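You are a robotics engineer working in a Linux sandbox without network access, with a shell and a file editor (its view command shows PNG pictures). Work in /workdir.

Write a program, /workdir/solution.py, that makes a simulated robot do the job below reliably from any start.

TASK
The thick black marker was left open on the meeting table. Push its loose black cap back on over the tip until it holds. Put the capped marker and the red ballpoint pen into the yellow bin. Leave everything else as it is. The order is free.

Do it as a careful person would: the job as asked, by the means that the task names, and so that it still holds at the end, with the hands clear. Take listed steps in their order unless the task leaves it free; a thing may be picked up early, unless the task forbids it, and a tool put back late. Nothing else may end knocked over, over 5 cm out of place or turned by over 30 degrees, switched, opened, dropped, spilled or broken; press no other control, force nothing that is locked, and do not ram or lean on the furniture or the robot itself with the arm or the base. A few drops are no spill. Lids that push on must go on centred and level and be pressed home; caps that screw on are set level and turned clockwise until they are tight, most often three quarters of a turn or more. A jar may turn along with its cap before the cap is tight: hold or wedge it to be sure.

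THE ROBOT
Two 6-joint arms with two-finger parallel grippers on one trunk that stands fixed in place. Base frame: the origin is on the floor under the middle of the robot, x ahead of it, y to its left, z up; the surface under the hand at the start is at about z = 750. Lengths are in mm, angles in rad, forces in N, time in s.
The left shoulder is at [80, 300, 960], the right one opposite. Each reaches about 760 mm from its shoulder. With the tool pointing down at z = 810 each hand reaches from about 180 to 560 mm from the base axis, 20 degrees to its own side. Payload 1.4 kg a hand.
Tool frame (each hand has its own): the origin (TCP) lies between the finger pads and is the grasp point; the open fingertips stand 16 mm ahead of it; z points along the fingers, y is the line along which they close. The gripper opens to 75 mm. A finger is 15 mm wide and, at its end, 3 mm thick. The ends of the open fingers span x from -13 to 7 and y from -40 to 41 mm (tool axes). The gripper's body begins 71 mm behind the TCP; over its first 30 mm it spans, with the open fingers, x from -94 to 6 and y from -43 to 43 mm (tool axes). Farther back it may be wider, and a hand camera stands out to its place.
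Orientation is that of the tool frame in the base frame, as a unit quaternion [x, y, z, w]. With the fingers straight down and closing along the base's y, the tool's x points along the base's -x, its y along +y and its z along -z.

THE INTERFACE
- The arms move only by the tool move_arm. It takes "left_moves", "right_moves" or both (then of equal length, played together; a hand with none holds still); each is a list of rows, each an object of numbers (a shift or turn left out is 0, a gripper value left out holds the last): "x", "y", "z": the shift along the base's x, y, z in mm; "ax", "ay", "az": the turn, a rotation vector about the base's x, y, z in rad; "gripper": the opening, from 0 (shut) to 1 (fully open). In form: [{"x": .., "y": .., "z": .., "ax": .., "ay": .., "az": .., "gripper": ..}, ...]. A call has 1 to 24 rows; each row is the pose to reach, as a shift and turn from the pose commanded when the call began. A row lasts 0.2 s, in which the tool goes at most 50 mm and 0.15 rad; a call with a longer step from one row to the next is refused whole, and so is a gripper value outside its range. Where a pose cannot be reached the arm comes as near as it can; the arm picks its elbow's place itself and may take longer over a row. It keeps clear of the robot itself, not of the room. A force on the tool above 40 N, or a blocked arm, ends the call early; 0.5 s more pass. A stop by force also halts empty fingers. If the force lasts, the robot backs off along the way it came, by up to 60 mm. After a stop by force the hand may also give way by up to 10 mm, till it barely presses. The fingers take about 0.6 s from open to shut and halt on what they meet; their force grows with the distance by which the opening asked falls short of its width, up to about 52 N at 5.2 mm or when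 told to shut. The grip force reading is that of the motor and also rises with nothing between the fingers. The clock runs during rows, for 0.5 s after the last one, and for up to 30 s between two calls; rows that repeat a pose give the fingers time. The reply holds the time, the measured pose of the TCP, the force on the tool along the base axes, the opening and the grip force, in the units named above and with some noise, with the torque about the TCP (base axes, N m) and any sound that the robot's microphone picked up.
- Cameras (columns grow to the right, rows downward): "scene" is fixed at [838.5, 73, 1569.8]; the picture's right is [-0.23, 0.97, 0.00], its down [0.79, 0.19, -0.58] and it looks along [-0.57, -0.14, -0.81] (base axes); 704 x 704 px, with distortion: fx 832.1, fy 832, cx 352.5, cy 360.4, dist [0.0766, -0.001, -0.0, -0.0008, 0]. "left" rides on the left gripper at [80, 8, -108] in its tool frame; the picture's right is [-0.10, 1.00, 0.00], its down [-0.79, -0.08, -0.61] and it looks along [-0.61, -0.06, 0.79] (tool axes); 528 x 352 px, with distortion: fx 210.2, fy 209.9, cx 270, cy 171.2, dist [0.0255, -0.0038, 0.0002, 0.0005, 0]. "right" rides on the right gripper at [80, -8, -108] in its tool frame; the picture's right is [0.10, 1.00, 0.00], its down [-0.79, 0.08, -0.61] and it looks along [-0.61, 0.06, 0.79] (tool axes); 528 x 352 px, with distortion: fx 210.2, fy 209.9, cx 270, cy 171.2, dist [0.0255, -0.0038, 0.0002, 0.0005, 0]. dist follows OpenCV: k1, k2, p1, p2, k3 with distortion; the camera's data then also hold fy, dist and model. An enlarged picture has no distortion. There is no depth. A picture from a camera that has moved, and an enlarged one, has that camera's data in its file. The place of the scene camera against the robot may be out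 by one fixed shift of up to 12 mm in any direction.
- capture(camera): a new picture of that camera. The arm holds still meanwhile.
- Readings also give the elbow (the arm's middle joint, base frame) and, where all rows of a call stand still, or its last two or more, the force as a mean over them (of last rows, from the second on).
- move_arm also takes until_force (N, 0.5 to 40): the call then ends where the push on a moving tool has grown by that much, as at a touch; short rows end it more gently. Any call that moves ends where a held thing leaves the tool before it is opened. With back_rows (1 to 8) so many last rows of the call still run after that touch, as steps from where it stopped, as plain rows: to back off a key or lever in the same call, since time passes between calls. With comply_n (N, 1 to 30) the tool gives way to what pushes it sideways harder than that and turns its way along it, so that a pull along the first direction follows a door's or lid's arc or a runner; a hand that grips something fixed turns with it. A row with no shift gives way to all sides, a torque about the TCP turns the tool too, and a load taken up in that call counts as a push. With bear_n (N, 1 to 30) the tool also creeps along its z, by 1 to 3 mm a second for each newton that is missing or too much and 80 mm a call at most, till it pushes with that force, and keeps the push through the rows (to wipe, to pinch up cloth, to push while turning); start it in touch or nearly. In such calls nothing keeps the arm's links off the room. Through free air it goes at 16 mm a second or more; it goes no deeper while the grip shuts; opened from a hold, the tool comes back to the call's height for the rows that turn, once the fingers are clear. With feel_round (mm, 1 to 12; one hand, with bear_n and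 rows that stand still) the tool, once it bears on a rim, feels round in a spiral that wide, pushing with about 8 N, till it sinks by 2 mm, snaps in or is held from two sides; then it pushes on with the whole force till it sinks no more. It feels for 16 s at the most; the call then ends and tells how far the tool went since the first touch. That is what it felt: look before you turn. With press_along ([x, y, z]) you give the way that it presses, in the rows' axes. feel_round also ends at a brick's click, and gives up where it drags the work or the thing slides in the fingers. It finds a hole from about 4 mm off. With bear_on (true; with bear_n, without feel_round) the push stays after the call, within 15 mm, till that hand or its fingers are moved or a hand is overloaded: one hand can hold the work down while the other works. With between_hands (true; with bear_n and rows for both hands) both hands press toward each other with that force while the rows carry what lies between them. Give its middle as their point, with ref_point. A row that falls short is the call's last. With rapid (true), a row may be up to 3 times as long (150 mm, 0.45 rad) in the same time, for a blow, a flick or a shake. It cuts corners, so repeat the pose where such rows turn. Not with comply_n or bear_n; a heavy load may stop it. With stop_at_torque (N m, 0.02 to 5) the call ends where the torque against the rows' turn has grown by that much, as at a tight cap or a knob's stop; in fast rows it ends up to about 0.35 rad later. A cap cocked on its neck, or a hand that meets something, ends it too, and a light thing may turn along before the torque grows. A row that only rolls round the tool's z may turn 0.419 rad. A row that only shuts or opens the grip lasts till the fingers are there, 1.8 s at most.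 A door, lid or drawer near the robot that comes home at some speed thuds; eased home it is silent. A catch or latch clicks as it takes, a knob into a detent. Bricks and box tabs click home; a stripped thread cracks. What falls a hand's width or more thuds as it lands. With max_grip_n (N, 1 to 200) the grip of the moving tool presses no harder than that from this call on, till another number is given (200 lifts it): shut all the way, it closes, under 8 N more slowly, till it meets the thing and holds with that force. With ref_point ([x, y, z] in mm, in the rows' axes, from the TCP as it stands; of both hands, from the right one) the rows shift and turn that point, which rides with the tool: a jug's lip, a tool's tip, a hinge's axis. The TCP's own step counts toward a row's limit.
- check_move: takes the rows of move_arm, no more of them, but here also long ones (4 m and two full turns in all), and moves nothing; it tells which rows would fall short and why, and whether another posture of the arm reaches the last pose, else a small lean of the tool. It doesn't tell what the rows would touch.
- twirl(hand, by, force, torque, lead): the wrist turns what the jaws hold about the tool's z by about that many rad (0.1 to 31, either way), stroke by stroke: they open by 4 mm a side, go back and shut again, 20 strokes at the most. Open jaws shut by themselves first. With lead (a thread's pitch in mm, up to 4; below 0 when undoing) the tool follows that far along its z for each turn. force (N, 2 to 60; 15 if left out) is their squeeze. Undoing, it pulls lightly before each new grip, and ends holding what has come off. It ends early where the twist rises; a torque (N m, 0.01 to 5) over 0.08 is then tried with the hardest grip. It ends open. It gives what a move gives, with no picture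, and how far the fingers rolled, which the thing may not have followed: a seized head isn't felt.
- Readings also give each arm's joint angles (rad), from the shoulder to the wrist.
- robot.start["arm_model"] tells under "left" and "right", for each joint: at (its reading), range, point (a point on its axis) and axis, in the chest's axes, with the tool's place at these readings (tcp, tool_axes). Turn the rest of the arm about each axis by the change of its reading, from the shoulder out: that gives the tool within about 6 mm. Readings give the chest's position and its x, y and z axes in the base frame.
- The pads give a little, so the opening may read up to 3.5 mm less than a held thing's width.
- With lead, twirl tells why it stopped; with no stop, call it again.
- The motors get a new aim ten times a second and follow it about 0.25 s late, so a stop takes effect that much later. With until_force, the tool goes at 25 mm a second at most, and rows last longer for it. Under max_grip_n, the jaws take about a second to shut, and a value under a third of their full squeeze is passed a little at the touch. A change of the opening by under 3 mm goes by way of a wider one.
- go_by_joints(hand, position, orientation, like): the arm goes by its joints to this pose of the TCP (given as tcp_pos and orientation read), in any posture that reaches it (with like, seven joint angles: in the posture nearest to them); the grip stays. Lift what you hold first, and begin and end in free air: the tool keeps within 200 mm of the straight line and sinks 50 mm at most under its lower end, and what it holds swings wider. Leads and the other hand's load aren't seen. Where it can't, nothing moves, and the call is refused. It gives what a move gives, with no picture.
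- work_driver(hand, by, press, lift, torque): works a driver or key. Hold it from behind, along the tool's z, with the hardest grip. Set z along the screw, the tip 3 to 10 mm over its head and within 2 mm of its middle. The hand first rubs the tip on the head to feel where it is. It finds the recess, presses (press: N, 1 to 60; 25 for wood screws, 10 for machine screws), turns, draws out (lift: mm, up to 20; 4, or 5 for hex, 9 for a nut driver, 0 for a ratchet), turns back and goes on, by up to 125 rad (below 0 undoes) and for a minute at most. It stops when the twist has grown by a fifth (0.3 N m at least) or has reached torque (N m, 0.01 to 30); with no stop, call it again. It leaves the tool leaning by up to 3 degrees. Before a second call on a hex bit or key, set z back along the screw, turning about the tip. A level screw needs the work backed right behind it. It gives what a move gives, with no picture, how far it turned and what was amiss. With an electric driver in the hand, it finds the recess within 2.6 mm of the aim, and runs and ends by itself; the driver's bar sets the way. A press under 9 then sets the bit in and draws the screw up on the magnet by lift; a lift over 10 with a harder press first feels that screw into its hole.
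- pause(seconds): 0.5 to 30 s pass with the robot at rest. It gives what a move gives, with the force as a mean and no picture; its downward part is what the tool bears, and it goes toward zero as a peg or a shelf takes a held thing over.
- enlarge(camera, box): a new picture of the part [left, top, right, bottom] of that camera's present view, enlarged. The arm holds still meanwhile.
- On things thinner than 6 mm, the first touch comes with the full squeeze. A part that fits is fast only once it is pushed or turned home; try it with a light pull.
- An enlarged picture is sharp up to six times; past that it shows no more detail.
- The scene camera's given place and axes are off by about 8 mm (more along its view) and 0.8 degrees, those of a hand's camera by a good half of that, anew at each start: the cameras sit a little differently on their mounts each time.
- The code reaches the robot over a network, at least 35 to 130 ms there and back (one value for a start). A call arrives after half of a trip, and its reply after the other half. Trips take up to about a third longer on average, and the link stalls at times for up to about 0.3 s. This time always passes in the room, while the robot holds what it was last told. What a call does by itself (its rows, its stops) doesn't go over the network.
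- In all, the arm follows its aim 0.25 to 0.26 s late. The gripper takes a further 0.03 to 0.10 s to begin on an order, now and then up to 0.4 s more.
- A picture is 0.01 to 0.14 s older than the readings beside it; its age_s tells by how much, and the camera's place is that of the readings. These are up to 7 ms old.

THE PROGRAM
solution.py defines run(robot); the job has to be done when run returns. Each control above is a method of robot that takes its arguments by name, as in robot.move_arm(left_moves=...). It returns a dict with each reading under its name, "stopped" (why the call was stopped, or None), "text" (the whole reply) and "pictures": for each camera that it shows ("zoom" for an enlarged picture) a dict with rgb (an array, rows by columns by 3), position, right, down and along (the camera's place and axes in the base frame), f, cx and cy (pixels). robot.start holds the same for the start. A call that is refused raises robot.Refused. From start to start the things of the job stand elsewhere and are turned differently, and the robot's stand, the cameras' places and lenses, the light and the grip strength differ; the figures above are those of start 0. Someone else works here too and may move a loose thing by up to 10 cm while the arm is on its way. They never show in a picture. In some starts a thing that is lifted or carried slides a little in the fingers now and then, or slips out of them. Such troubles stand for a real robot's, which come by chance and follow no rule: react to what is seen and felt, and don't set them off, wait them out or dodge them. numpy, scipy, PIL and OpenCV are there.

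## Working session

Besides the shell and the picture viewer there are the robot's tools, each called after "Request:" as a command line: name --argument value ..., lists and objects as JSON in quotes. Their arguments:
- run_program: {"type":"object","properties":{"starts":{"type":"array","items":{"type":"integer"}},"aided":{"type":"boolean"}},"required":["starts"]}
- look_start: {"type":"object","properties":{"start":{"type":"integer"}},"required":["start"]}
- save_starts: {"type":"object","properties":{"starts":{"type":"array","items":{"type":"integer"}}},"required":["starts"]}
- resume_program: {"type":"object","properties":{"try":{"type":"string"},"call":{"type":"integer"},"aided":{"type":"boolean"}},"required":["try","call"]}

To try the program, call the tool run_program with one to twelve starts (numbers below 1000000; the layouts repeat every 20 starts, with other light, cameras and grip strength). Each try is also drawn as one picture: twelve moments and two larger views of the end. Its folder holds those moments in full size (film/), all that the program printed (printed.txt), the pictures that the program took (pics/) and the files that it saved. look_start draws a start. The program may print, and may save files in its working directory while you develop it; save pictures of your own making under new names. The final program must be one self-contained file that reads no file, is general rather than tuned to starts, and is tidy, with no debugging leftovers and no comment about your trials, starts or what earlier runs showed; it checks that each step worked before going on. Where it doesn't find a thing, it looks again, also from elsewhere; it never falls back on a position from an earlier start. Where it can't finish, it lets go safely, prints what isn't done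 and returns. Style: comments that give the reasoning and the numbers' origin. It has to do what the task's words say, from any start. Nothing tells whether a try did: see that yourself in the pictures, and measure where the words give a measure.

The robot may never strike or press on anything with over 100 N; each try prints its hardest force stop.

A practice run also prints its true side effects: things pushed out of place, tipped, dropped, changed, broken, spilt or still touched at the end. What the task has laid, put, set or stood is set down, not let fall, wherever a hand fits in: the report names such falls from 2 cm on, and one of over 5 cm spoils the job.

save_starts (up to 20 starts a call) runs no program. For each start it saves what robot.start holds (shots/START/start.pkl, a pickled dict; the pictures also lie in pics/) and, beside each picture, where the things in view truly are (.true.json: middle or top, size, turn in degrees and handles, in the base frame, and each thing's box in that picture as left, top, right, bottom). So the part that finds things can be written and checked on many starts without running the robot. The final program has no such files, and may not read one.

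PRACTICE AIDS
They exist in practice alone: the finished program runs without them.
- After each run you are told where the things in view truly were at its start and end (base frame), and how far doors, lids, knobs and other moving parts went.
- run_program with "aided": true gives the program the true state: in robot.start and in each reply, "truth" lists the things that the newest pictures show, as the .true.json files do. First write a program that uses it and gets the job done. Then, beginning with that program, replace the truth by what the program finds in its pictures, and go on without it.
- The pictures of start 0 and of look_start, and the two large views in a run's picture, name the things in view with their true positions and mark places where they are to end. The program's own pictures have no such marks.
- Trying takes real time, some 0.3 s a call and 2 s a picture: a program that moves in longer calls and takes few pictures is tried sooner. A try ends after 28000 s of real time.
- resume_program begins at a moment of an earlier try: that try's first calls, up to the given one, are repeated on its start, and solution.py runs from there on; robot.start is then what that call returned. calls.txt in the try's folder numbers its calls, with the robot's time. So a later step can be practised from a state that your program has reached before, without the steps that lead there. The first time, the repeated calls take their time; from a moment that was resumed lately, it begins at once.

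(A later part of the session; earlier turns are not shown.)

```bash
cd /workdir && cat src/40_arms.py src/50_rig.py
```

```text
# ---------------------------------------------------------------- the arms and the room round them

MOVING_JOINTS = [0, 1, 3, 4, 5, 6]  # the third of the seven readings is a stand-in
# Friction makes each joint trail its order. This is how far (rad) it stays behind after turning back,
# fitted to some thousand moves; at the shoulder it amounts to 11 mm.
BACKLASH = np.array([0.006, 0.022, 0.016, 0.014, 0.010, 0.010])
SIDE = {"left": 1, "right": -1}
PLATE = box((-40, 178), (-420, 420), (825, 893))  # what the arms stand on, measured in the scene pictures
COLUMN = box((-35, 75), (-45, 45), (893, 1700))


class Arm:
    """Kinematics from the given arm model: a swivel, three parallel hinges, a side hinge and a roll."""

    def __init__(self, model, chest):
        self.at = np.array(model["at"])[MOVING_JOINTS]
        self.range = np.array(model["range"])[MOVING_JOINTS]
        self.axes = unit(np.array(model["axis"])[MOVING_JOINTS])
        self.points = np.array(model["point"])[MOVING_JOINTS] + chest
        self.tool = Pose(np.array(model["tcp"]) + chest,
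                         Rotation.from_matrix(np.array(model["tool_axes"]).T).as_matrix())
        # The last two axes meet in the wrist.
        self.wrist = self.points[5] + self.axes[5] * ((self.points[4] - self.points[5]) @ self.axes[5])

    def forward(self, joints):
        pose = Pose()
        for axis, point, angle in zip(self.axes, self.points, np.moveaxis(joints - self.at, -1, 0)):
            pose = pose * Pose().turned(turn_about(axis, angle), point)
        return pose * self.tool

    def solve(self, tool):
        """For tool poses: the joints, how far (rad) they stay from their limits, and balls that cover the arm."""
        swivel_axis, hinge, _, _, side_axis, roll_axis = self.axes
        foot, shoulder, elbow, knuckle, housing, _ = self.points
        wrist = tool(self.tool.inverse()(self.wrist))
        swivel = angle_about(swivel_axis, self.wrist - foot, wrist - foot)
        back = turn_about(swivel_axis, -swivel)
        rest = back @ tool.R @ self.tool.R.T
        pointing = rotate(rest, roll_axis)
        zero = np.arctan2(hinge @ roll_axis, hinge @ np.cross(side_axis, roll_axis))
        way = np.sign(np.cos(zero))
        side = way * (np.arcsin(np.clip(pointing @ hinge, -1, 1)) - np.arcsin(hinge @ roll_axis))
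        side_turn = turn_about(side_axis, side)
        pitch = angle_about(hinge, rotate(side_turn, roll_axis), pointing)
        pitch_turn = turn_about(hinge, pitch)
        roll = angle_about(roll_axis, side_axis, rotate((pitch_turn @ side_turn).swapaxes(-1, -2) @ rest, side_axis))
        goal = foot + rotate(back, wrist - foot) - rotate(pitch_turn, self.wrist - knuckle) - shoulder
        upper, fore = elbow - shoulder, knuckle - elbow
        a, b, c = np.linalg.norm(upper), np.linalg.norm(fore), np.linalg.norm(goal, axis=-1)
        bend = np.arccos(np.clip((c * c - a * a - b * b) / (2 * a * b), -1, 1)) - angle_about(hinge, upper, fore)
        lift = angle_about(hinge, upper + rotate(turn_about(hinge, bend), fore), goal)
        joints = self.at + wrap(np.stack([swivel, lift, bend, pitch - lift - bend, side, roll], -1))
        spare = np.minimum(joints - self.range[:, 0], self.range[:, 1] - joints).min(-1)
        spare = np.minimum(spare, (a + b - c) / 100)  # near full stretch, count 10 mm of reach as 0.1 rad
        elbow_now = shoulder + rotate(turn_about(hinge, lift), upper)
        centres = [shoulder + 0 * goal, (shoulder + elbow_now) / 2]
        centres += [elbow_now + share * (shoulder + goal - elbow_now) for share in (0, 0.25, 0.5, 0.75, 1)]
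        centres.append(shoulder + goal + rotate(pitch_turn, housing - knuckle))
        centres = np.stack(centres, -2) - foot
        return joints, spare, foot + centres @ back


ARM_RADII = np.array([60, 50, 55, 45, 45, 45, 50, 44.0])


def hand_balls(hand, gap):
    """Balls (x, y, z, radius; tool axes) that cover a hand. The first eight are the fingertips."""
    tips = [[x, y, z, 1.5] for x, y, z in ((5, 1.5, 14.5), (-9, 1.5, 14.5), (2, 3, 0), (-17, 2, 0))]
    finger = [[0, 5, -15, 5], [-28, 3, -15, 3], [0, 11, -30, 6], [-40, 3, -28, 4], [0, 18, -45, 7],
              [-58, 4, -42, 4], [0, 25, -62, 7], [-30, 12, -45, 6], [-88, 7, -62, 6], [-45, 18, -62, 7]]
    balls = [[x, side * (y + gap / 2), z, r] for x, y, z, r in tips + finger for side in (-1, 1)]
    balls += [[x, y, -81, 10] for x in np.linspace(-84, -4, 5) for y in np.linspace(-33, 33, 4)
              if abs(x + 44) > 30 or abs(y) > 30]
    balls += [[x, y, z, 3] for x in (-91, 3) for y in (-40, 40) for z in (-74, -88)]
    balls += [[-44, 0, z, 31] for z in (-105, -125, -145, -165)] + [[-88, 0, -112, 18]]
    camera = CAMERA_AT[hand] + [7, 0, -9]  # a cube of 22 mm on a boom
    balls += [[*camera, 18]] + [[*(camera + share * ([-20, 0, -125] - camera)), 7] for share in np.arange(2, 9) / 9]
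    return np.array(balls, float)


def thing_balls(shape):
    xs = np.linspace(shape.ends[0] + 5, shape.ends[1] - 5, 7)
    return np.column_stack([xs, 0 * xs, 0 * xs, 0 * xs + shape.radius])


def box_distance(points, corners):
    return np.linalg.norm(np.maximum(np.maximum(corners.min(0) - points, points - corners.max(0)), 0), axis=-1)


def bin_distance(points, bin_pose, enter):
    """Distance to the bin, which counts as solid unless the hand is to enter it. Overhangs reach the table."""
    x, y, z = np.moveaxis((points - bin_pose.p) @ bin_pose.R, -1, 0)
    top = np.maximum(z - 110, 0.81 * (x - 79) + 0.58 * (z - 110))  # the sides slope down to the low front
    gaps = np.stack([np.maximum(-120 - x, x - 120), np.abs(y) - 80, top])
    outside = np.linalg.norm(np.maximum(gaps, 0), axis=0) + np.minimum(gaps.max(0), 0)
    if not enter:
        return outside
    front = np.where(z < 58, 0.9 * (84 + 0.47 * np.maximum(z, 0) - x), np.hypot(111 - x, z - 58) * np.sign(111 - x))
    return np.maximum(outside, np.minimum(np.minimum(x + 101, 72 - np.abs(y)), front))


def in_bin(point, bin_pose):
    x, y, _ = bin_pose.inverse()(point)
    return -103 < x < 110 and abs(y) < 75


def hand_over(heading, lean=0.0, tip=0.0):
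    """Tool axes with the camera's side toward heading. Lean swings the fingers that way, tip swings them sideways."""
    down = np.diag([1.0, -1.0, -1.0])
    return turn_about(Z, heading) @ turn_about(X, tip) @ turn_about(Y, -np.asarray(lean)) @ down


# ---------------------------------------------------------------- moving and looking

OPEN = 75.0  # the gripper's full opening
STRIDE, SWING = 30.0, 0.1  # the longest shift and turn in a row
CARRY = 45.0  # nothing loose on the table, but the bin, is higher than the standing cap
AMPLE = 25.0  # clearance (mm) that covers the errors of a hand's reading and of what it has seen
ENOUGH = 8.0  # the least clearance that a hand is sent into, once its own camera has seen the place


class Setback(Exception):
    """A step has not worked; the job takes stock and tries again."""


Route = collections.namedtuple("Route", "cost way room rise draw bulge")


class Item:
    def __init__(self, name, shape):
        self.name, self.shape = name, shape
        self.pose = None  # where it was last seen or let go
        self.regrasps = 0  # how often it has been laid down to get a better hold
        self.failed = []  # the ways in which taking it up has not worked


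class Hand:
    def __init__(self, name, start):
        self.name = name
        self.arm = Arm(start["arm_model"][name], np.array(start["chest position"]))
        self.item = None  # what it holds
        self.grasp = None  # the pose of that in tool axes
        self.trail = np.zeros(6)  # how far each joint's order is ahead of it
        self.tilt = np.eye(3)  # the turn from the hand's true bearing to its reading, as last seen
        self.read(start)
        self.home = self.pose
        mount = Rotation.from_matrix(np.array(CAMERA_AXES[name]).T).as_matrix()
        self.mount = Pose(CAMERA_AT[name], mount)
        fingers = fit_camera_shift(View(start["pictures"][name], self.mount, np.zeros(3), 0.0), self.gap)
        if fingers and fingers.score > 0.7:
            self.mount = self.mount.shifted(-fingers.values)

    def read(self, reply):
        orientation = Rotation.from_quat(reply[self.name + "_orientation"]).as_matrix()
        self.pose = Pose(reply[self.name + "_tcp_pos"], orientation)
        self.gap = reply[self.name + "_finger_gap"]

    @property
    def held(self):
        return self.pose * self.grasp

    @property
    def load(self):
        return (self.item.shape, self.grasp) if self.item else None

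    def lead(self, poses):
        """The orders that make the arm follow these poses: a joint that turns back is led by its backlash."""
        joints = self.arm.solve(stack([self.pose] + poses))[0]
        before, orders = self.trail, []
        for pose, was, now in zip(poses, joints, joints[1:]):
            self.trail = np.clip(self.trail + now - was, -BACKLASH / 2, BACKLASH / 2)
            orders.append(pose * self.arm.forward(now).inverse() * self.arm.forward(now + self.trail - before))
        return orders

    def spare(self, tools):
        """How far (rad) the joints stay from their limits, with the hand truly at these poses."""
        return self.arm.solve(tools.turned(self.tilt, tools.p))[1]

    def balls(self, tools, gap, load):
        """Centres and radii of the balls that cover load, hand and arm, and the joints' spare way."""
        balls = hand_balls(self.name, gap)
        if load:
            carried = thing_balls(load[0])
            balls = np.vstack([np.column_stack([load[1](carried[:, :3]), carried[:, 3]]), balls])
        _, spare, arm = self.arm.solve(tools)
        return np.concatenate([tools(balls[:, :3]), arm], -2), np.r_[balls[:, 3], ARM_RADII], spare


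def line(a, b, step):
    """Poses from a to b. A row may go 50 mm and 0.15 rad, of which the backlash may take a third."""
    distance, angle = a.off(b)
    count = int(max(1, np.ceil(distance / min(step, STRIDE)), np.ceil(angle / SWING)))
    return [a.toward(b, k / count) for k in range(1, count + 1)]


def row(start, pose):
    values = np.r_[pose.p - start.p, turn_vector(pose.R @ start.R.T)]
    return dict(zip(("x", "y", "z", "ax", "ay", "az"), values.tolist()))


class Rig:
    """The robot, with what is known of the room round it."""

    def __init__(self, robot):
        self.robot = robot
        self.hands = [Hand(name, robot.start) for name in ("left", "right")]
        self.lenses = robot.start["pictures"]
        scene = self.lenses["scene"]
        self.scene = Pose(scene["position"], np.column_stack([scene[k] for k in ("right", "down", "along")]))
        self.bin = None
        self.heard = ""
        self.random = np.random.default_rng(0)  # so that a second try at something is not the same as the first

    def other(self, hand):
        return self.hands[hand is self.hands[0]]

    def note(self, reply):
        self.heard += "".join(text for text in reply["text"].splitlines() if text.startswith("heard"))
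        for hand in self.hands:
            hand.read(reply)

    def move(self, hand, rows, **options):
        """Play rows, and check that they ran to their end and that all that was held still is."""
        reply = self.robot.move_arm(**{hand.name + "_moves": rows}, **options)
        self.note(reply)
        if reply["stopped"] and any(each.item for each in self.hands):
            self.note(self.robot.pause(seconds=0.5))  # fingers that have lost their load need time to shut
        for each in self.hands:
            if each.item and each.gap < each.item.shape.radius:
                item, each.item.pose, each.item = each.item, each.held, None
                raise Setback(f"the {item.name} slipped out of the {each.name} hand")
        if reply["stopped"]:
            raise Setback(f"the {hand.name} arm was stopped: {reply['stopped']}")

    def send(self, hand, way, step=STRIDE, gap=None):
        """Follow a list of poses. Rows count from the reading, so what the soft arm lags is made up next time."""
        while way:
            poses = [hand.pose]
            for pose in way:
                poses += line(poses[-1], pose, step)
            now, way = poses[1:24], poses[24:]
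            rows = [row(hand.pose, pose) for pose in hand.lead(now if way else now + now[-1:])]  # a row to come to rest
            if gap is not None:
                rows[0]["gripper"] = gap / OPEN
            self.move(hand, rows)
            distance, angle = hand.pose.off(now[-1])
            if distance > 35 or angle > 0.25:  # several times what the soft joints account for
                raise Setback(f"the {hand.name} arm does not get where it is sent")

    def settle(self, hand, goal, within=1.5, step=15.0, tries=3):
        """Go straight to a pose; the joints' friction leaves errors that take a correction or two."""
        for _ in range(tries):
            distance, angle = hand.pose.off(goal)
            if distance < within and angle < within / 80:
                break
            self.send(hand, [goal], step)

    def grip(self, hand, gap):
        self.move(hand, [{"gripper": min(gap / OPEN, 1.0)}] * 2)

    def shut(self, hand):
        """Softly first, so that a round thing settles between the pads rather than shooting out; then firmly."""
        for force in (5, 200):
            self.move(hand, [{"gripper": 0.0}] * 2, max_grip_n=force)

    def room(self, hand, tools, gap, load=None, low=False, other=None):
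        """The least clearance (mm) at poses of the tool; 0.1 rad before a joint's limit counts as 10 mm.

        With low, the hand is at work: it may enter the bin, and fingertips and load may meet the table.
        other is the other hand's (centres, radii), if that is not to be taken as parked.
        """
        centres, radii, spare = hand.balls(tools, gap, load)
        height = centres[..., 2] - TABLE + (15 if low else AMPLE - CARRY)
        if low:
            height[..., :8 + 7 * bool(load)] = np.inf
        gaps = np.minimum(height, box_distance(centres, COLUMN))
        gaps[..., :-8] = np.minimum(gaps, box_distance(centres, PLATE))[..., :-8]  # the arm stands on the plate
        if self.bin:
            gaps = np.minimum(gaps, bin_distance(centres, self.bin, low))
        idle = self.other(hand)
        others, other_radii = idle.balls(idle.home, OPEN, None)[:2] if other is None else other
        if len(others):
            near = box_distance(centres, others) < radii + other_radii.max() + 2 * AMPLE
            gaps[near] = np.minimum(gaps[near], (cdist(centres[near], others) - other_radii).min(1, initial=np.inf))
        return np.minimum((gaps - radii).min(-1), 100 * spare)

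    def travel(self, hand, goal, gap=None):
        """Go through free air: up if need be, over by the joints (so that the wrist turns the right way), down."""
        idle = self.other(hand)
        other = idle.balls(idle.pose, idle.gap, idle.load)[:2]

        def route(rise, draw, bulge=0.0):
            # An arm near full stretch can only rise if it also draws in toward its shoulder.
            top = max(hand.pose.p[2], goal.p[2]) + rise
            a, b = (end.shifted(max(top - end.p[2], 0) * (Z + draw * unit(across(hand.arm.points[0] - end.p, Z))))
                    for end in (hand.pose, goal))
            first, last = hand.arm.solve(stack([a, b]))[0]
            share = np.linspace(0, 1, 60)[:, None]
            over = hand.arm.forward(first + share * (last - first) + 4 * share * (1 - share) * bulge)
            way = stack([hand.pose.toward(a, k / 8) for k in range(8)] + [over[k] for k in range(60)]
                        + [b.toward(goal, k / 8) for k in range(1, 9)])
            room = self.room(hand, way, max(hand.gap, gap or 0), hand.load, other=other)
            length = np.linalg.norm(np.diff(way.p, axis=0), axis=1).sum()
            return Route((np.maximum(AMPLE + 5 - room, 0) ** 2).sum() + 0.8 * length, way, room, rise, draw, bulge)

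        plain = [route(-100, 0)] + [route(rise, draw) for rise in (0, 30, 60, 100, 150) for draw in (0, 0.8)]
        best = min(plain, key=lambda each: each.cost)
        for k in range(150):  # detours: each one strays at random from the best so far
            if best.room.min() >= min(AMPLE - 10, best.room[0] - 2, best.room[-1] - 2):
                break
            stray = self.random.normal(0, (1.0, 0.3)[k % 2], 8)
            best = min(best, route(best.rise + 40 * stray[0], best.draw + 0.5 * stray[1], best.bulge + 0.25 * stray[2:]),
                       key=lambda each: each.cost)
        if best.room.min() < min(0, best.room[0]) - 2:
            raise Setback(f"the {hand.name} hand has no free way")
        way = best.way
        stops = [hand.pose]  # as few as keep to the route
        for k in range(1, len(way.p) - 1):
            distance, angle = stops[-1].off(way[k + 1])
            if distance > STRIDE or angle > SWING:
                stops.append(way[k])
        self.send(hand, stops[1:] + [goal], gap=gap)

    def park(self, hand):
        if hand.pose.off(hand.home)[0] > 20:
            self.travel(hand, hand.home)

    def touch_down(self, hand, goal):
        """Lower the hand till fingertips or load meet the ground, which is expected at goal."""
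        above, pushed = goal.shifted(10 * Z), 0.0
        for _ in range(3):
            before = hand.pose.p[2]
            self.settle(hand, above, within=2.5, step=20.0, tries=1)
            short = hand.pose.p[2] - above.p[2]
            pushed += short
            if short > 10 and before - hand.pose.p[2] < 4:  # no headway, 20 mm over the ground
                self.send(hand, [hand.pose.shifted((pushed + 10) * Z)], 15.0)
                raise Setback(f"the {hand.name} hand meets something on its way down")
        # A stop on force would be fooled by the joints' friction; a bearing push allows for it.
        self.move(hand, [{"z": 0}] * 8, bear_n=3, press_along=[0, 0, -1])

    def look(self, hand=None, at=None, margin=0.0):
        """A picture of a hand's camera, or else the scene's, enlarged round the points at if these are given.

        What the robot itself covers is left out.
        """
        name = hand.name if hand else "scene"
        # The scene camera is given as off by 0.8 degrees, a hand by 2 to 6.
        camera = (hand.pose * hand.mount, hand.pose.p, 0.04) if hand else (self.scene, self.scene.p, 0.01)
        zoom = None if at is None else View(self.lenses[name], *camera).frame(at, margin)
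        if zoom is None:
            view = View(self.robot.capture(camera=name)["pictures"][name], *camera)
        else:
            view = View(self.robot.enlarge(camera=name, box=zoom)["pictures"]["zoom"], *camera)
        if hand:
            view.hide([hand.pose(part) for part in hand_parts(hand.gap)], 1.0)
        return view

    def look_at_table(self, hand=None, at=None, margin=0.0):
        """As look, but with all of the robot and its loads left out."""
        view = self.look(hand, at, margin)
        view.hide([PLATE, COLUMN], 12)
        for each in self.hands:
            if each is not hand:
                view.hide([each.pose(part) for part in hand_parts(each.gap)], 12)
                centres, radii, _ = each.balls(each.pose, each.gap, each.load)
                view.hide_balls(centres, radii + 12)
            elif each.item:
                view.hide([each.held(part) for part in each.item.shape.parts + each.item.shape.blank], 4)
        return view

    def refit_grasp(self, hand, view):
        """See how a thing lies in the fingers; they let it slide and swing only in their own plane."""
        pad = hand.pose(PAD)
        pivot = pad - across(pad - hand.held.p, hand.held.axis)
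        best = None
        for along, aside, swing in ((3, 1.5, 0.03), (24, 8, 0.4)):
            found = fit_in_air(view, hand.item.shape, hand.held, hand.pose.R[:, 1], pivot,
                               (along, 1, aside, swing, 0.02), 1.5)
            if found and found.seen > 0.1 and found.score > (best.score + 0.05 if best else 0.5):
                best = found
            if best and best.score > 0.9:
                break
        if best:
            hand.grasp = hand.pose.inverse() * best.pose
        return best is not None

    def check_grasp(self, hand):
        return self.refit_grasp(hand, self.look(hand, hand.held(np.outer(hand.item.shape.ends, X)), 30))
```

```bash
cd /workdir && cat src/60_plans.py src/70_join.py
```

```text
# ---------------------------------------------------------------- choosing grasps and places

SPREAD = 26.0  # how much wider than a thing the fingers come down on it
LET_GO = 14.0  # and how much wider they open to leave it
NOBODY = np.zeros((0, 3)), np.zeros(0)


class Option:
    """A way to hold a thing. limit is the clearance that it leaves later on, cost how unwelcome it is (mm)."""

    def __init__(self, hand, grasp, cost, limit=np.inf):
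        self.hand, self.grasp, self.cost, self.limit = hand, grasp, cost, limit


def lying_grasp(shape, at, backward, lean):
    """A lying thing in tool axes, when the fingertips stand on the ground astride its place at."""
    R = hand_over(np.pi * backward, lean)
    return Pose(((at - R[0] @ PAD), 0, -(TIP_CORNERS @ R[2]).min() - shape.radius), R).inverse()


def standing_grasp(lean, roll):
    """The standing cap in tool axes: the pads cover its upper half, and 18 mm at its mouth stay in view."""
    return pose_along((PAD[0], 0, 13.5), (np.sin(lean), 0, np.cos(lean)), Y) * Pose(R=turn(roll * X))


def any_options(item, hands):
    if is_standing(item.pose):
        # Leaning gives the hand's own camera a side view of what comes up to the cap's mouth.
        return [Option(hand, standing_grasp(rad(lean), roll), abs(lean - 20) / 5)
                for hand in hands for lean in (0, 10, 20, 30) for roll in np.arange(24) * np.pi / 12]
    return [Option(hand, lying_grasp(item.shape, share * item.shape.ends[1], backward, rad(lean)),
                   abs(lean) / 10 + 8 * abs(share))
            for hand in hands for share in (0, -0.3, 0.3, -0.6, 0.6) for backward in (0, 1)
            for lean in (0, 15, 28, -15, -28)]


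def joining_options(item, hand):
    """Grasps that leave nib or mouth free, on the side of the hand's camera and within its view."""
    if is_standing(item.pose):
        return any_options(item, [hand])
    at = -5 if item.shape is CAP else SHOULDER - 19
    return [Option(hand, lying_grasp(item.shape, at, 0, rad(lean)), abs(lean - 22) / 3) for lean in (10, 16, 22, 28)]


def binning_options(rig, item, others):
    """Grasps with the clearance that each leaves in the bin. Held near its end, a thing adds to the arm's reach."""
    options = []
    stations = (15, 38) if item.shape is PEN else (15, 35, 52)  # beyond 45 mm the pen is a cone
    for hand, at, lean in itertools.product(rig.hands, stations, rad([-35, -25, -15, 0, 15])):
        grasps = [lying_grasp(item.shape, -at, 1, lean)]
        if item.shape is PEN or at < SHOULDER - 10:  # squeezed by its clip, the cap can roll out of the pads
            grasps.append(lying_grasp(item.shape, at, 0, lean))
        limit = place_in_bin(rig, hand, item, grasps[0], others, 6)[1]
        options += [Option(hand, grasp, (at / 28) ** 2 + abs(lean) * 3, limit) for grasp in grasps]
    least = np.clip(max(each.limit for each in options) - 2, 0, ENOUGH)
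    return [each for each in options if each.limit >= least]


def way_out(tools, inside):
    """The shift that takes a hand at work into free air: up from the table, or along itself out of the bin."""
    z = tools.R[..., 2]
    return 135 * z / np.minimum(z[..., 2:], -0.5) if inside else 55 * Z + 0 * z


def work_room(rig, hand, tools, gap, load, inside):
    """The clearance of a hand at work at these poses, and on its way there."""
    tools = Pose(tools.p.reshape(-1, 3), tools.R.reshape(-1, 3, 3))
    out = way_out(tools, inside)
    room = 100 * np.minimum(hand.spare(tools), hand.spare(tools.shifted(out)))
    for share in (0, 0.3, 0.6, 0.85) if inside else (0, 1):
        fair = room > -12  # what is hopeless needs no closer look
        if fair.any():
            there = rig.room(hand, tools[fair].shifted(share * out[fair]), gap, load, low=True)
            room[fair] = np.minimum(room[fair], there)
    return room


def option_room(rig, item, option, poses, inside=False):
    gap = 2 * item.shape.radius + SPREAD
    return work_room(rig, option.hand, poses * option.grasp.inverse(), gap, None, inside)


def option_merit(item, option, room):
    both = np.minimum(room, option.limit)
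    likeness = sum(max(1 - 2 * each.grasp.off(option.grasp)[1], 0) for each in item.failed if each.hand is option.hand)
    # Where there is little clearance, each mm of it counts double.
    return (np.minimum(both, AMPLE) + np.minimum(both, 14) + 0.05 * np.minimum(room, 60) + 20 * (both >= ENOUGH)
            - option.cost - 10 * likeness)


def best_option(rig, item, options):
    """The option that suits the item where it lies, or None if none leaves enough clearance."""
    rooms = [option_room(rig, item, each, item.pose, in_bin(item.pose.p, rig.bin))[0] for each in options]
    fair = [(option_merit(item, each, room) - 0.004 * np.linalg.norm(item.pose.p - each.hand.home.p), each)
            for each, room in zip(options, rooms) if room >= ENOUGH]
    return max(fair, key=lambda each: each[0])[1] if fair else None


def place_in_bin(rig, hand, item, grasp, others, rounds=14):
    """The best pose for a held thing on the bin's floor and the clearance there, by a narrowing random search."""
    shape = item.shape
    # The first thing goes to one side, so that the second finds room beside it.
    taken = np.vstack([each.pose(thing_balls(each.shape)[:, :3]) for each in others] or [rig.bin([-9, 0, 8])])

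    def rate(values):
        x, y, heading, tip, slope = values.T
        R = turn_about(Z, heading) @ turn_about(Y, slope) @ turn_about(X, tip)
        # One end meets the floor first, or, with the hand tipped sideways, one finger.
        fall = np.maximum(70 * np.abs(np.sin(slope)), 11 * np.abs(tip))
        poses = rig.bin * Pose(np.column_stack([x, y, BIN_FLOOR + shape.radius + fall]), R)
        tools = poses * grasp.inverse()
        room = work_room(rig, hand, tools, 2 * shape.radius + LET_GO, (shape, grasp), True)
        apart = cdist(poses(thing_balls(shape)[:, :3]).reshape(-1, 3), taken).reshape(len(x), -1).min(1)
        effort = 0.01 * np.linalg.norm(tools.p - hand.pose.p, axis=1)
        effort += np.linalg.norm(turn_vector(tools.R @ hand.pose.R.T), axis=1)
        merit = np.minimum(room, 20) + 2 * np.minimum(room - ENOUGH, 0) + 0.15 * np.minimum(apart, 30) - effort
        # Coming down by under 20 mm still counts as being set down; more is only for a bin at the limit of reach.
        return poses, room, merit - 0.3 * fall - np.maximum(fall - 9, 0) - 10 * (fall > 15) - 100 * (fall > 30)

    random = np.random.default_rng(0)
    spread, bounds = np.array([50, 40, np.pi, 0.6, 0.2]), np.array([80, 62, np.inf, 0.9, 0.4])  # within the walls
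    values = random.uniform(-1, 1, (400 * rounds, 5)) * spread
    for k in range(rounds):
        best = values[np.argsort(-rate(values)[2])[:25]]
        scatter = random.normal(size=(400, 5)) * np.minimum(spread, [50, 40, 1, 1, 1]) * 0.3 * 0.1 ** (k / rounds)
        values = np.clip(np.vstack([best, np.repeat(best, 16, 0) + scatter]), -bounds, bounds)
    poses, room, merit = rate(values)
    return poses[merit.argmax()], room[merit.argmax()]


def place_on_table(rig, hand, clutter, options):
    """A free place on the table for what a hand holds, from which one of the options can take it."""
    item, standing = hand.item, is_standing(hand.item.pose)
    x, y, heading = lattice(np.arange(290, 470, 30), span(240, 40), np.arange(18) * np.pi / 9).T
    poses = resting(item.shape, x, y, heading, standing)
    body = poses(thing_balls(item.shape)[:, :3])
    free = np.minimum(bin_distance(body, rig.bin, False) - 15, box_distance(body * [1, 1, 0], PLATE * [1, 1, 0]) - 30)
    free = np.minimum(free, cdist(body.reshape(-1, 3), clutter).min(1, initial=99).reshape(free.shape)).min(1)
    poses, free = poses[free > 20], free[free > 20]
    if not len(free):
        raise Setback(f"there is no free place for the {item.name}")
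    tools = poses * hand.grasp.inverse()
    room = work_room(rig, hand, tools, 2 * item.shape.radius + LET_GO, None, False)
    merit = np.minimum(room, AMPLE + 10) + 100 * (room >= ENOUGH) + 0.4 * np.minimum(free, 60)
    if options:  # the thing will not land quite as planned, so ask for some clearance more
        merit += 2 * np.max([option_merit(item, each, option_room(rig, item, each, poses) - 12) for each in options], 0)
    merit -= 0.04 * np.linalg.norm(tools.p - hand.pose.p, axis=1) + rig.random.uniform(0, 3, len(merit))
    return poses[np.argmax(merit - 2 * np.linalg.norm(turn_vector(tools.R @ hand.pose.R.T), axis=1))]


def outlook(rig, place, distance, slant, shunned):
    """The hand and pose from which a place is seen over the fingertips, about slant rad from straight above.

    Glare and shadows change with the camera's place, so it keeps away from where it has just been.
    """
    heading, lean, more = lattice(np.arange(24) * np.pi / 12, rad([-12, 0, 15, 30, 42]), (0, 50, 100, 160)).T
    R = hand_over(heading, lean)
    tools = Pose(place - rotate(R, np.column_stack([0 * more + 20, 0 * more, distance + more])), R)
    best = []
    for hand in rig.hands:
        sight = (tools * hand.mount).p - place
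        room = rig.room(hand, tools, OPEN, hand.load)
        merit = (np.minimum(room, AMPLE + 10) - 25 * np.abs(np.arccos(unit(sight)[:, 2]) - slant) - 0.05 * more
                 - 0.01 * np.linalg.norm(tools.p - hand.home.p, axis=1) - 25 * bool(hand.item)
                 - 2 * np.linalg.norm(turn_vector(R @ hand.pose.R.T), axis=1) + rig.random.uniform(0, 3, len(more)))
        for before in shunned:
            merit -= 10 * (np.linalg.norm(place + sight - before, axis=1) < 90)
        if rig.bin:  # its walls must not stand in the way
            beam = place + np.linspace(0.1, 0.7, 7)[:, None, None] * sight
            merit += 0.4 * np.minimum(bin_distance(beam, rig.bin, True).min(0), 40)
        merit[room < ENOUGH + 7] = -np.inf
        best.append((merit.max(), hand, tools[merit.argmax()]))
    merit, hand, pose = max(best, key=lambda each: each[0])
    return (hand, pose) if merit > -np.inf else None


def meeting_pose(rig, holder, capper, shunned):
    """Poses of the two tools in which nib and mouth face each other, 35 mm short of the seat.

    Each camera is exact only across the plane that holds it and its own hand's part, so the two planes
    must be about square to each other. Both cameras need the table behind the black parts.
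    """
    x, y, z, heading, slope = lattice((290, 330, 370), span(120, 60), (850, 880, 915, 960),
                                      -SIDE[holder.name] * np.pi / 2 + span(1.2, 0.3), rad([-10, 5, 20, 35, 50])).T
    frames = Pose(np.column_stack([x, y, z]), turn_about(Z, heading) @ turn_about(Y, -slope))
    rolls = Pose(R=turn_about(X, np.arange(18) * np.pi / 9))
    tools, merits, planes = [], [], []
    for hand, seat in ((holder, Pose(-NIB * X)), (capper, Pose(MOUTH * X, turn(np.pi * Z)))):
        around = rolls * seat * hand.grasp.inverse()
        poses = frames[:, None] * around
        sight = unit(frames.p[:, None] - (poses * hand.mount).p)
        behind = frames.p[:, None] + sight * ((z - TABLE)[:, None] / np.maximum(-sight[..., 2], 0.01))[..., None]
        merit = (-0.3 * np.maximum(270 - behind[..., 0], 0) - 40 * np.maximum(sight[..., 2] + 0.6, 0)
                 - 0.1 * np.maximum(np.linalg.norm(behind - (380, 0, TABLE), axis=-1) - 250, 0))
        spare = hand.arm.solve(poses)[1]
        fair = (spare > 0.15) & (merit > -40)
        room = rig.room(hand, poses[fair], hand.gap, hand.load, other=NOBODY)
        merit[fair] += np.minimum(room, AMPLE + 5) + 10 * np.minimum(spare[fair], 0.6) - 100 * (room < ENOUGH + 7)
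        if hand is capper:  # it has to make up for both hands' errors, which takes it up to 50 mm off the plan
            merit[fair] += 0.6 * np.minimum(room, 65)
        tools.append(poses)
        merits.append(np.where(fair, merit, -np.inf))
        planes.append(unit((around * hand.mount).p[:, 1:]))
    askew = np.abs(planes[0] @ planes[1].T)
    merit = merits[0][:, :, None] + merits[1][:, None] - np.where(askew < 0.45, 15 * askew, np.inf)
    merit -= 0.06 * (z - TABLE)[:, None, None]  # what slips should not fall far
    for frame in shunned:
        merit -= 15 * (np.linalg.norm(frames.p + 100 * frames.axis - frame(100 * X), axis=1) < 70)[:, None, None]
    for best in np.argsort(-merit, axis=None)[:300]:
        n, i, j = np.unravel_index(best, merit.shape)
        other = holder.balls(tools[0][n, i], holder.gap, None)[:2]
        way = tools[1][n, j].shifted(np.array([[-35], [0], [60]]) * frames.axis[n])
        if merit[n, i, j] > -100 and rig.room(capper, way, 45.0, other=other).min() > ENOUGH:
            return frames[n], tools[0][n, i], tools[1][n, j]
    raise Setback("the hands cannot meet")


# ---------------------------------------------------------------- putting the cap on

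SEATED = SHOULDER - NIB  # the gap from nib to mouth, once the cap is home


def point_of(item, pose):
    """The nib or the mouth."""
    return pose(item.shape.ends[1] * X)


class Joining:
    """One hand holds the marker still, the other brings the cap.

    The cap goes on only within about 4 mm and 5 degrees, and the hands' readings are worse than that.
    So the readings serve only to carry on from what the two hands' cameras have seen.
    """

    def __init__(self, rig, holder, capper):
        self.rig, self.holder, self.capper = rig, holder, capper
        self.offset = Pose()  # how the cap lies, as the holder has it, against its own hand's reading
        self.ahead = 0.0  # how far the orders have run ahead of the cap: the soft arms make it a push

    @property
    def cap(self):
        return self.capper.held * self.offset

    @property
    def way(self):
        """The direction of the push, as the mean of both readings."""
        return unit(self.capper.held.axis - self.holder.held.axis)

    def errors(self):
        """The gap from nib to mouth, the cap's miss to the side, and the turn that would line it up."""
        marker, cap = self.holder.held, self.cap
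        apart = cap(MOUTH * X) - marker(NIB * X)
        return apart @ marker.axis, across(apart, marker.axis), turn_onto(cap.axis, -marker.axis)

    def aim(self, gap):
        now, aside, R = self.errors()
        return self.capper.pose.turned(R, self.capper.held(MOUTH * X)).shifted((now - gap) * self.way - aside)

    def expected(self, hand):
        """The other hand's part, where this hand's camera should see it."""
        return self.cap if hand is self.holder else self.capper.held * self.cap.inverse() * self.holder.held

    def look(self, hand, slack):
        other = self.rig.other(hand).item
        front = self.expected(hand)(np.outer(other.shape.ends[1] - np.array([0, 50]), X))
        view = self.rig.look(hand, np.vstack([hand.pose(PAD), front]), 12 + slack)
        if self.errors()[0] > 0:
            self.rig.refit_grasp(hand, view)
        view.hide([hand.held(part) for part in hand.item.shape.parts + hand.item.shape.blank], 0.5)
        return view

    def locate(self, hand, view, shape, slack):
        """Find the other hand's part, of this shape, within slack mm.

        Gives the normal of the plane through camera and own part, and the shift and lean for the cap
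        that would make things lie as seen.
        """
        other, guess = self.rig.other(hand), self.expected(hand)
        point = point_of(other.item, guess)
        # Black fingers on black plastic leave no outline, and where they lie on it is 3 mm unsure.
        fingers = [other.grasp.inverse()((part[:, None] + box((-3, 3), (-1, 1), (-3, 3))).reshape(-1, 3))
                   for part in hand_parts(other.gap)[:4]]
        shape = Shape(shape.colour, shape.parts, shape.blank + fingers, shape.rings, shape.ends, shape.radius)
        normal, lean = unit(np.cross(hand.held.axis, hand.held.p - view.position)), min(slack, 12) / 90
        found = fit_in_air(view, shape, guess, normal, point, (slack, slack, slack, lean, lean), 1.0 + slack / 10)
        if found is None or found.score < 0.65 or found.seen < 0.15:
            return None
        shift = (point_of(other.item, found.pose) - point) * (1 if hand is self.holder else -1)
        return normal, shift, found.pose.axis - guess.axis

    def correct(self, shift, lean):
        cap = self.cap
        cap = cap.turned(turn_onto(cap.axis, unit(cap.axis + lean)), cap(MOUTH * X)).shifted(shift)
        self.offset = self.capper.held.inverse() * cap

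    def sight(self):
        """A first look from afar, by the capper's camera alone: the readings may be 40 mm out."""
        found = self.locate(self.capper, self.look(self.capper, 46), MARKER_FRONT, 46)
        if found is None:
            raise Setback("the marker is not to be seen from the cap")
        self.correct(found[1], np.zeros(3))

    def measure(self, slack):
        """Look with both cameras. Tells whether each has seen the other hand's part."""
        views = {hand: self.look(hand, slack) for hand in (self.holder, self.capper)}
        normals = []
        # The long marker is the easier to find, and that tells the holder's camera how far off the cap is.
        for hand, shape in ((self.capper, MARKER if slack < 10 else MARKER_FRONT), (self.holder, CAP)):
            found = self.locate(hand, views[hand], shape, slack)
            if found is None:
                return False
            # Each camera is exact across its plane; the holder's also sees the gap from the side.
            normal, shift, lean = found
            normals.append(normal)
            known = np.array(normals + [self.way])
            wanted = np.zeros((len(known), 2))
            wanted[-2] = normal @ shift, normal @ lean
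            if hand is self.holder and self.errors()[0] > 0:
                wanted[-1, 0] = self.way @ shift
            self.correct(*np.linalg.lstsq(known, wanted, rcond=0.1)[0].T)
        return True

    def line_up(self):
        """Close in by steps, till the cap stands 5 mm before the nib, within 1.5 mm and 2 degrees."""
        self.sight()
        self.rig.settle(self.capper, self.aim(18), within=3.0)
        slack, gap, blind = 14.0, 18.0, 0
        for _ in range(9):
            seen = self.measure(slack)
            now, aside, R = self.errors()
            miss, angle = np.linalg.norm(aside), np.linalg.norm(turn_vector(R))
            if seen and now < 8 and miss < 1.5 and angle < rad(2):
                return
            blind += not seen
            if blind > 2:
                raise Setback("the cameras do not make out nib and cap")
            slack = 5.0 if seen else slack + 9
            gap = 5.0 if seen and (miss < 6 or gap == 5) else 10.0
            self.rig.settle(self.capper, self.aim(gap), within=1.0, step=6.0)
        raise Setback("the cap does not come into line")

    def advance(self, distance):
        before, tool = self.errors()[0], self.capper.pose
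        poses = line(tool, tool.shifted(distance * self.way), 3.0)
        self.rig.move(self.capper, [row(tool, pose) for pose in poses + poses[-1:]])
        self.ahead += distance - (before - self.errors()[0])

    def rock(self):
        """Free a cap that has jammed askew: tilt it all round about its mouth, under the push."""
        tool, mouth = self.capper.pose, self.capper.held(MOUTH * X)
        frame = pose_along(mouth, self.way, Z).R
        turns = [turn(frame @ (0, np.cos(a), np.sin(a)) * rad(6)) for a in np.arange(13) * np.pi / 6]
        self.rig.move(self.capper, [row(tool, tool.turned(R, mouth)) for R in turns] + [row(tool, tool)] * 2)

    def push_home(self):
        """Push till the cap snaps on. That takes about 5 N, and the arms give about 1 N for each mm."""
        self.rig.heard = ""
        for gap in (-6, -17):  # the nib's cone is narrower than the mouth, so there is still play to steer in
            self.rig.settle(self.capper, self.aim(gap), within=2.0, step=4.0, tries=2)
            if self.errors()[0] > gap + 6:
                raise Setback("the nib does not enter the cap")
        if self.measure(3.0):
            self.rig.send(self.capper, [self.aim(-20)], 3.0)
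        while "snap" not in self.rig.heard and self.ahead < 26:
            self.advance(6.0)
        if "snap" not in self.rig.heard:
            self.rock()
        return "snap" in self.rig.heard

    def holds(self):
        """Take the push back and pull lightly: the cap comes off only at about 9 N."""
        self.rig.heard, before = "", self.errors()[0]
        self.advance(-self.ahead - 6)
        # The arms' give shows as 3 to 4 mm in the readings; a loose cap would follow twice as far.
        return "pop" not in self.rig.heard and self.errors()[0] - before < 6

    def withdraw(self, gap):
        self.rig.send(self.capper, [self.capper.pose.shifted(-(gap + max(self.ahead, 0)) * self.way)], 10.0)
```

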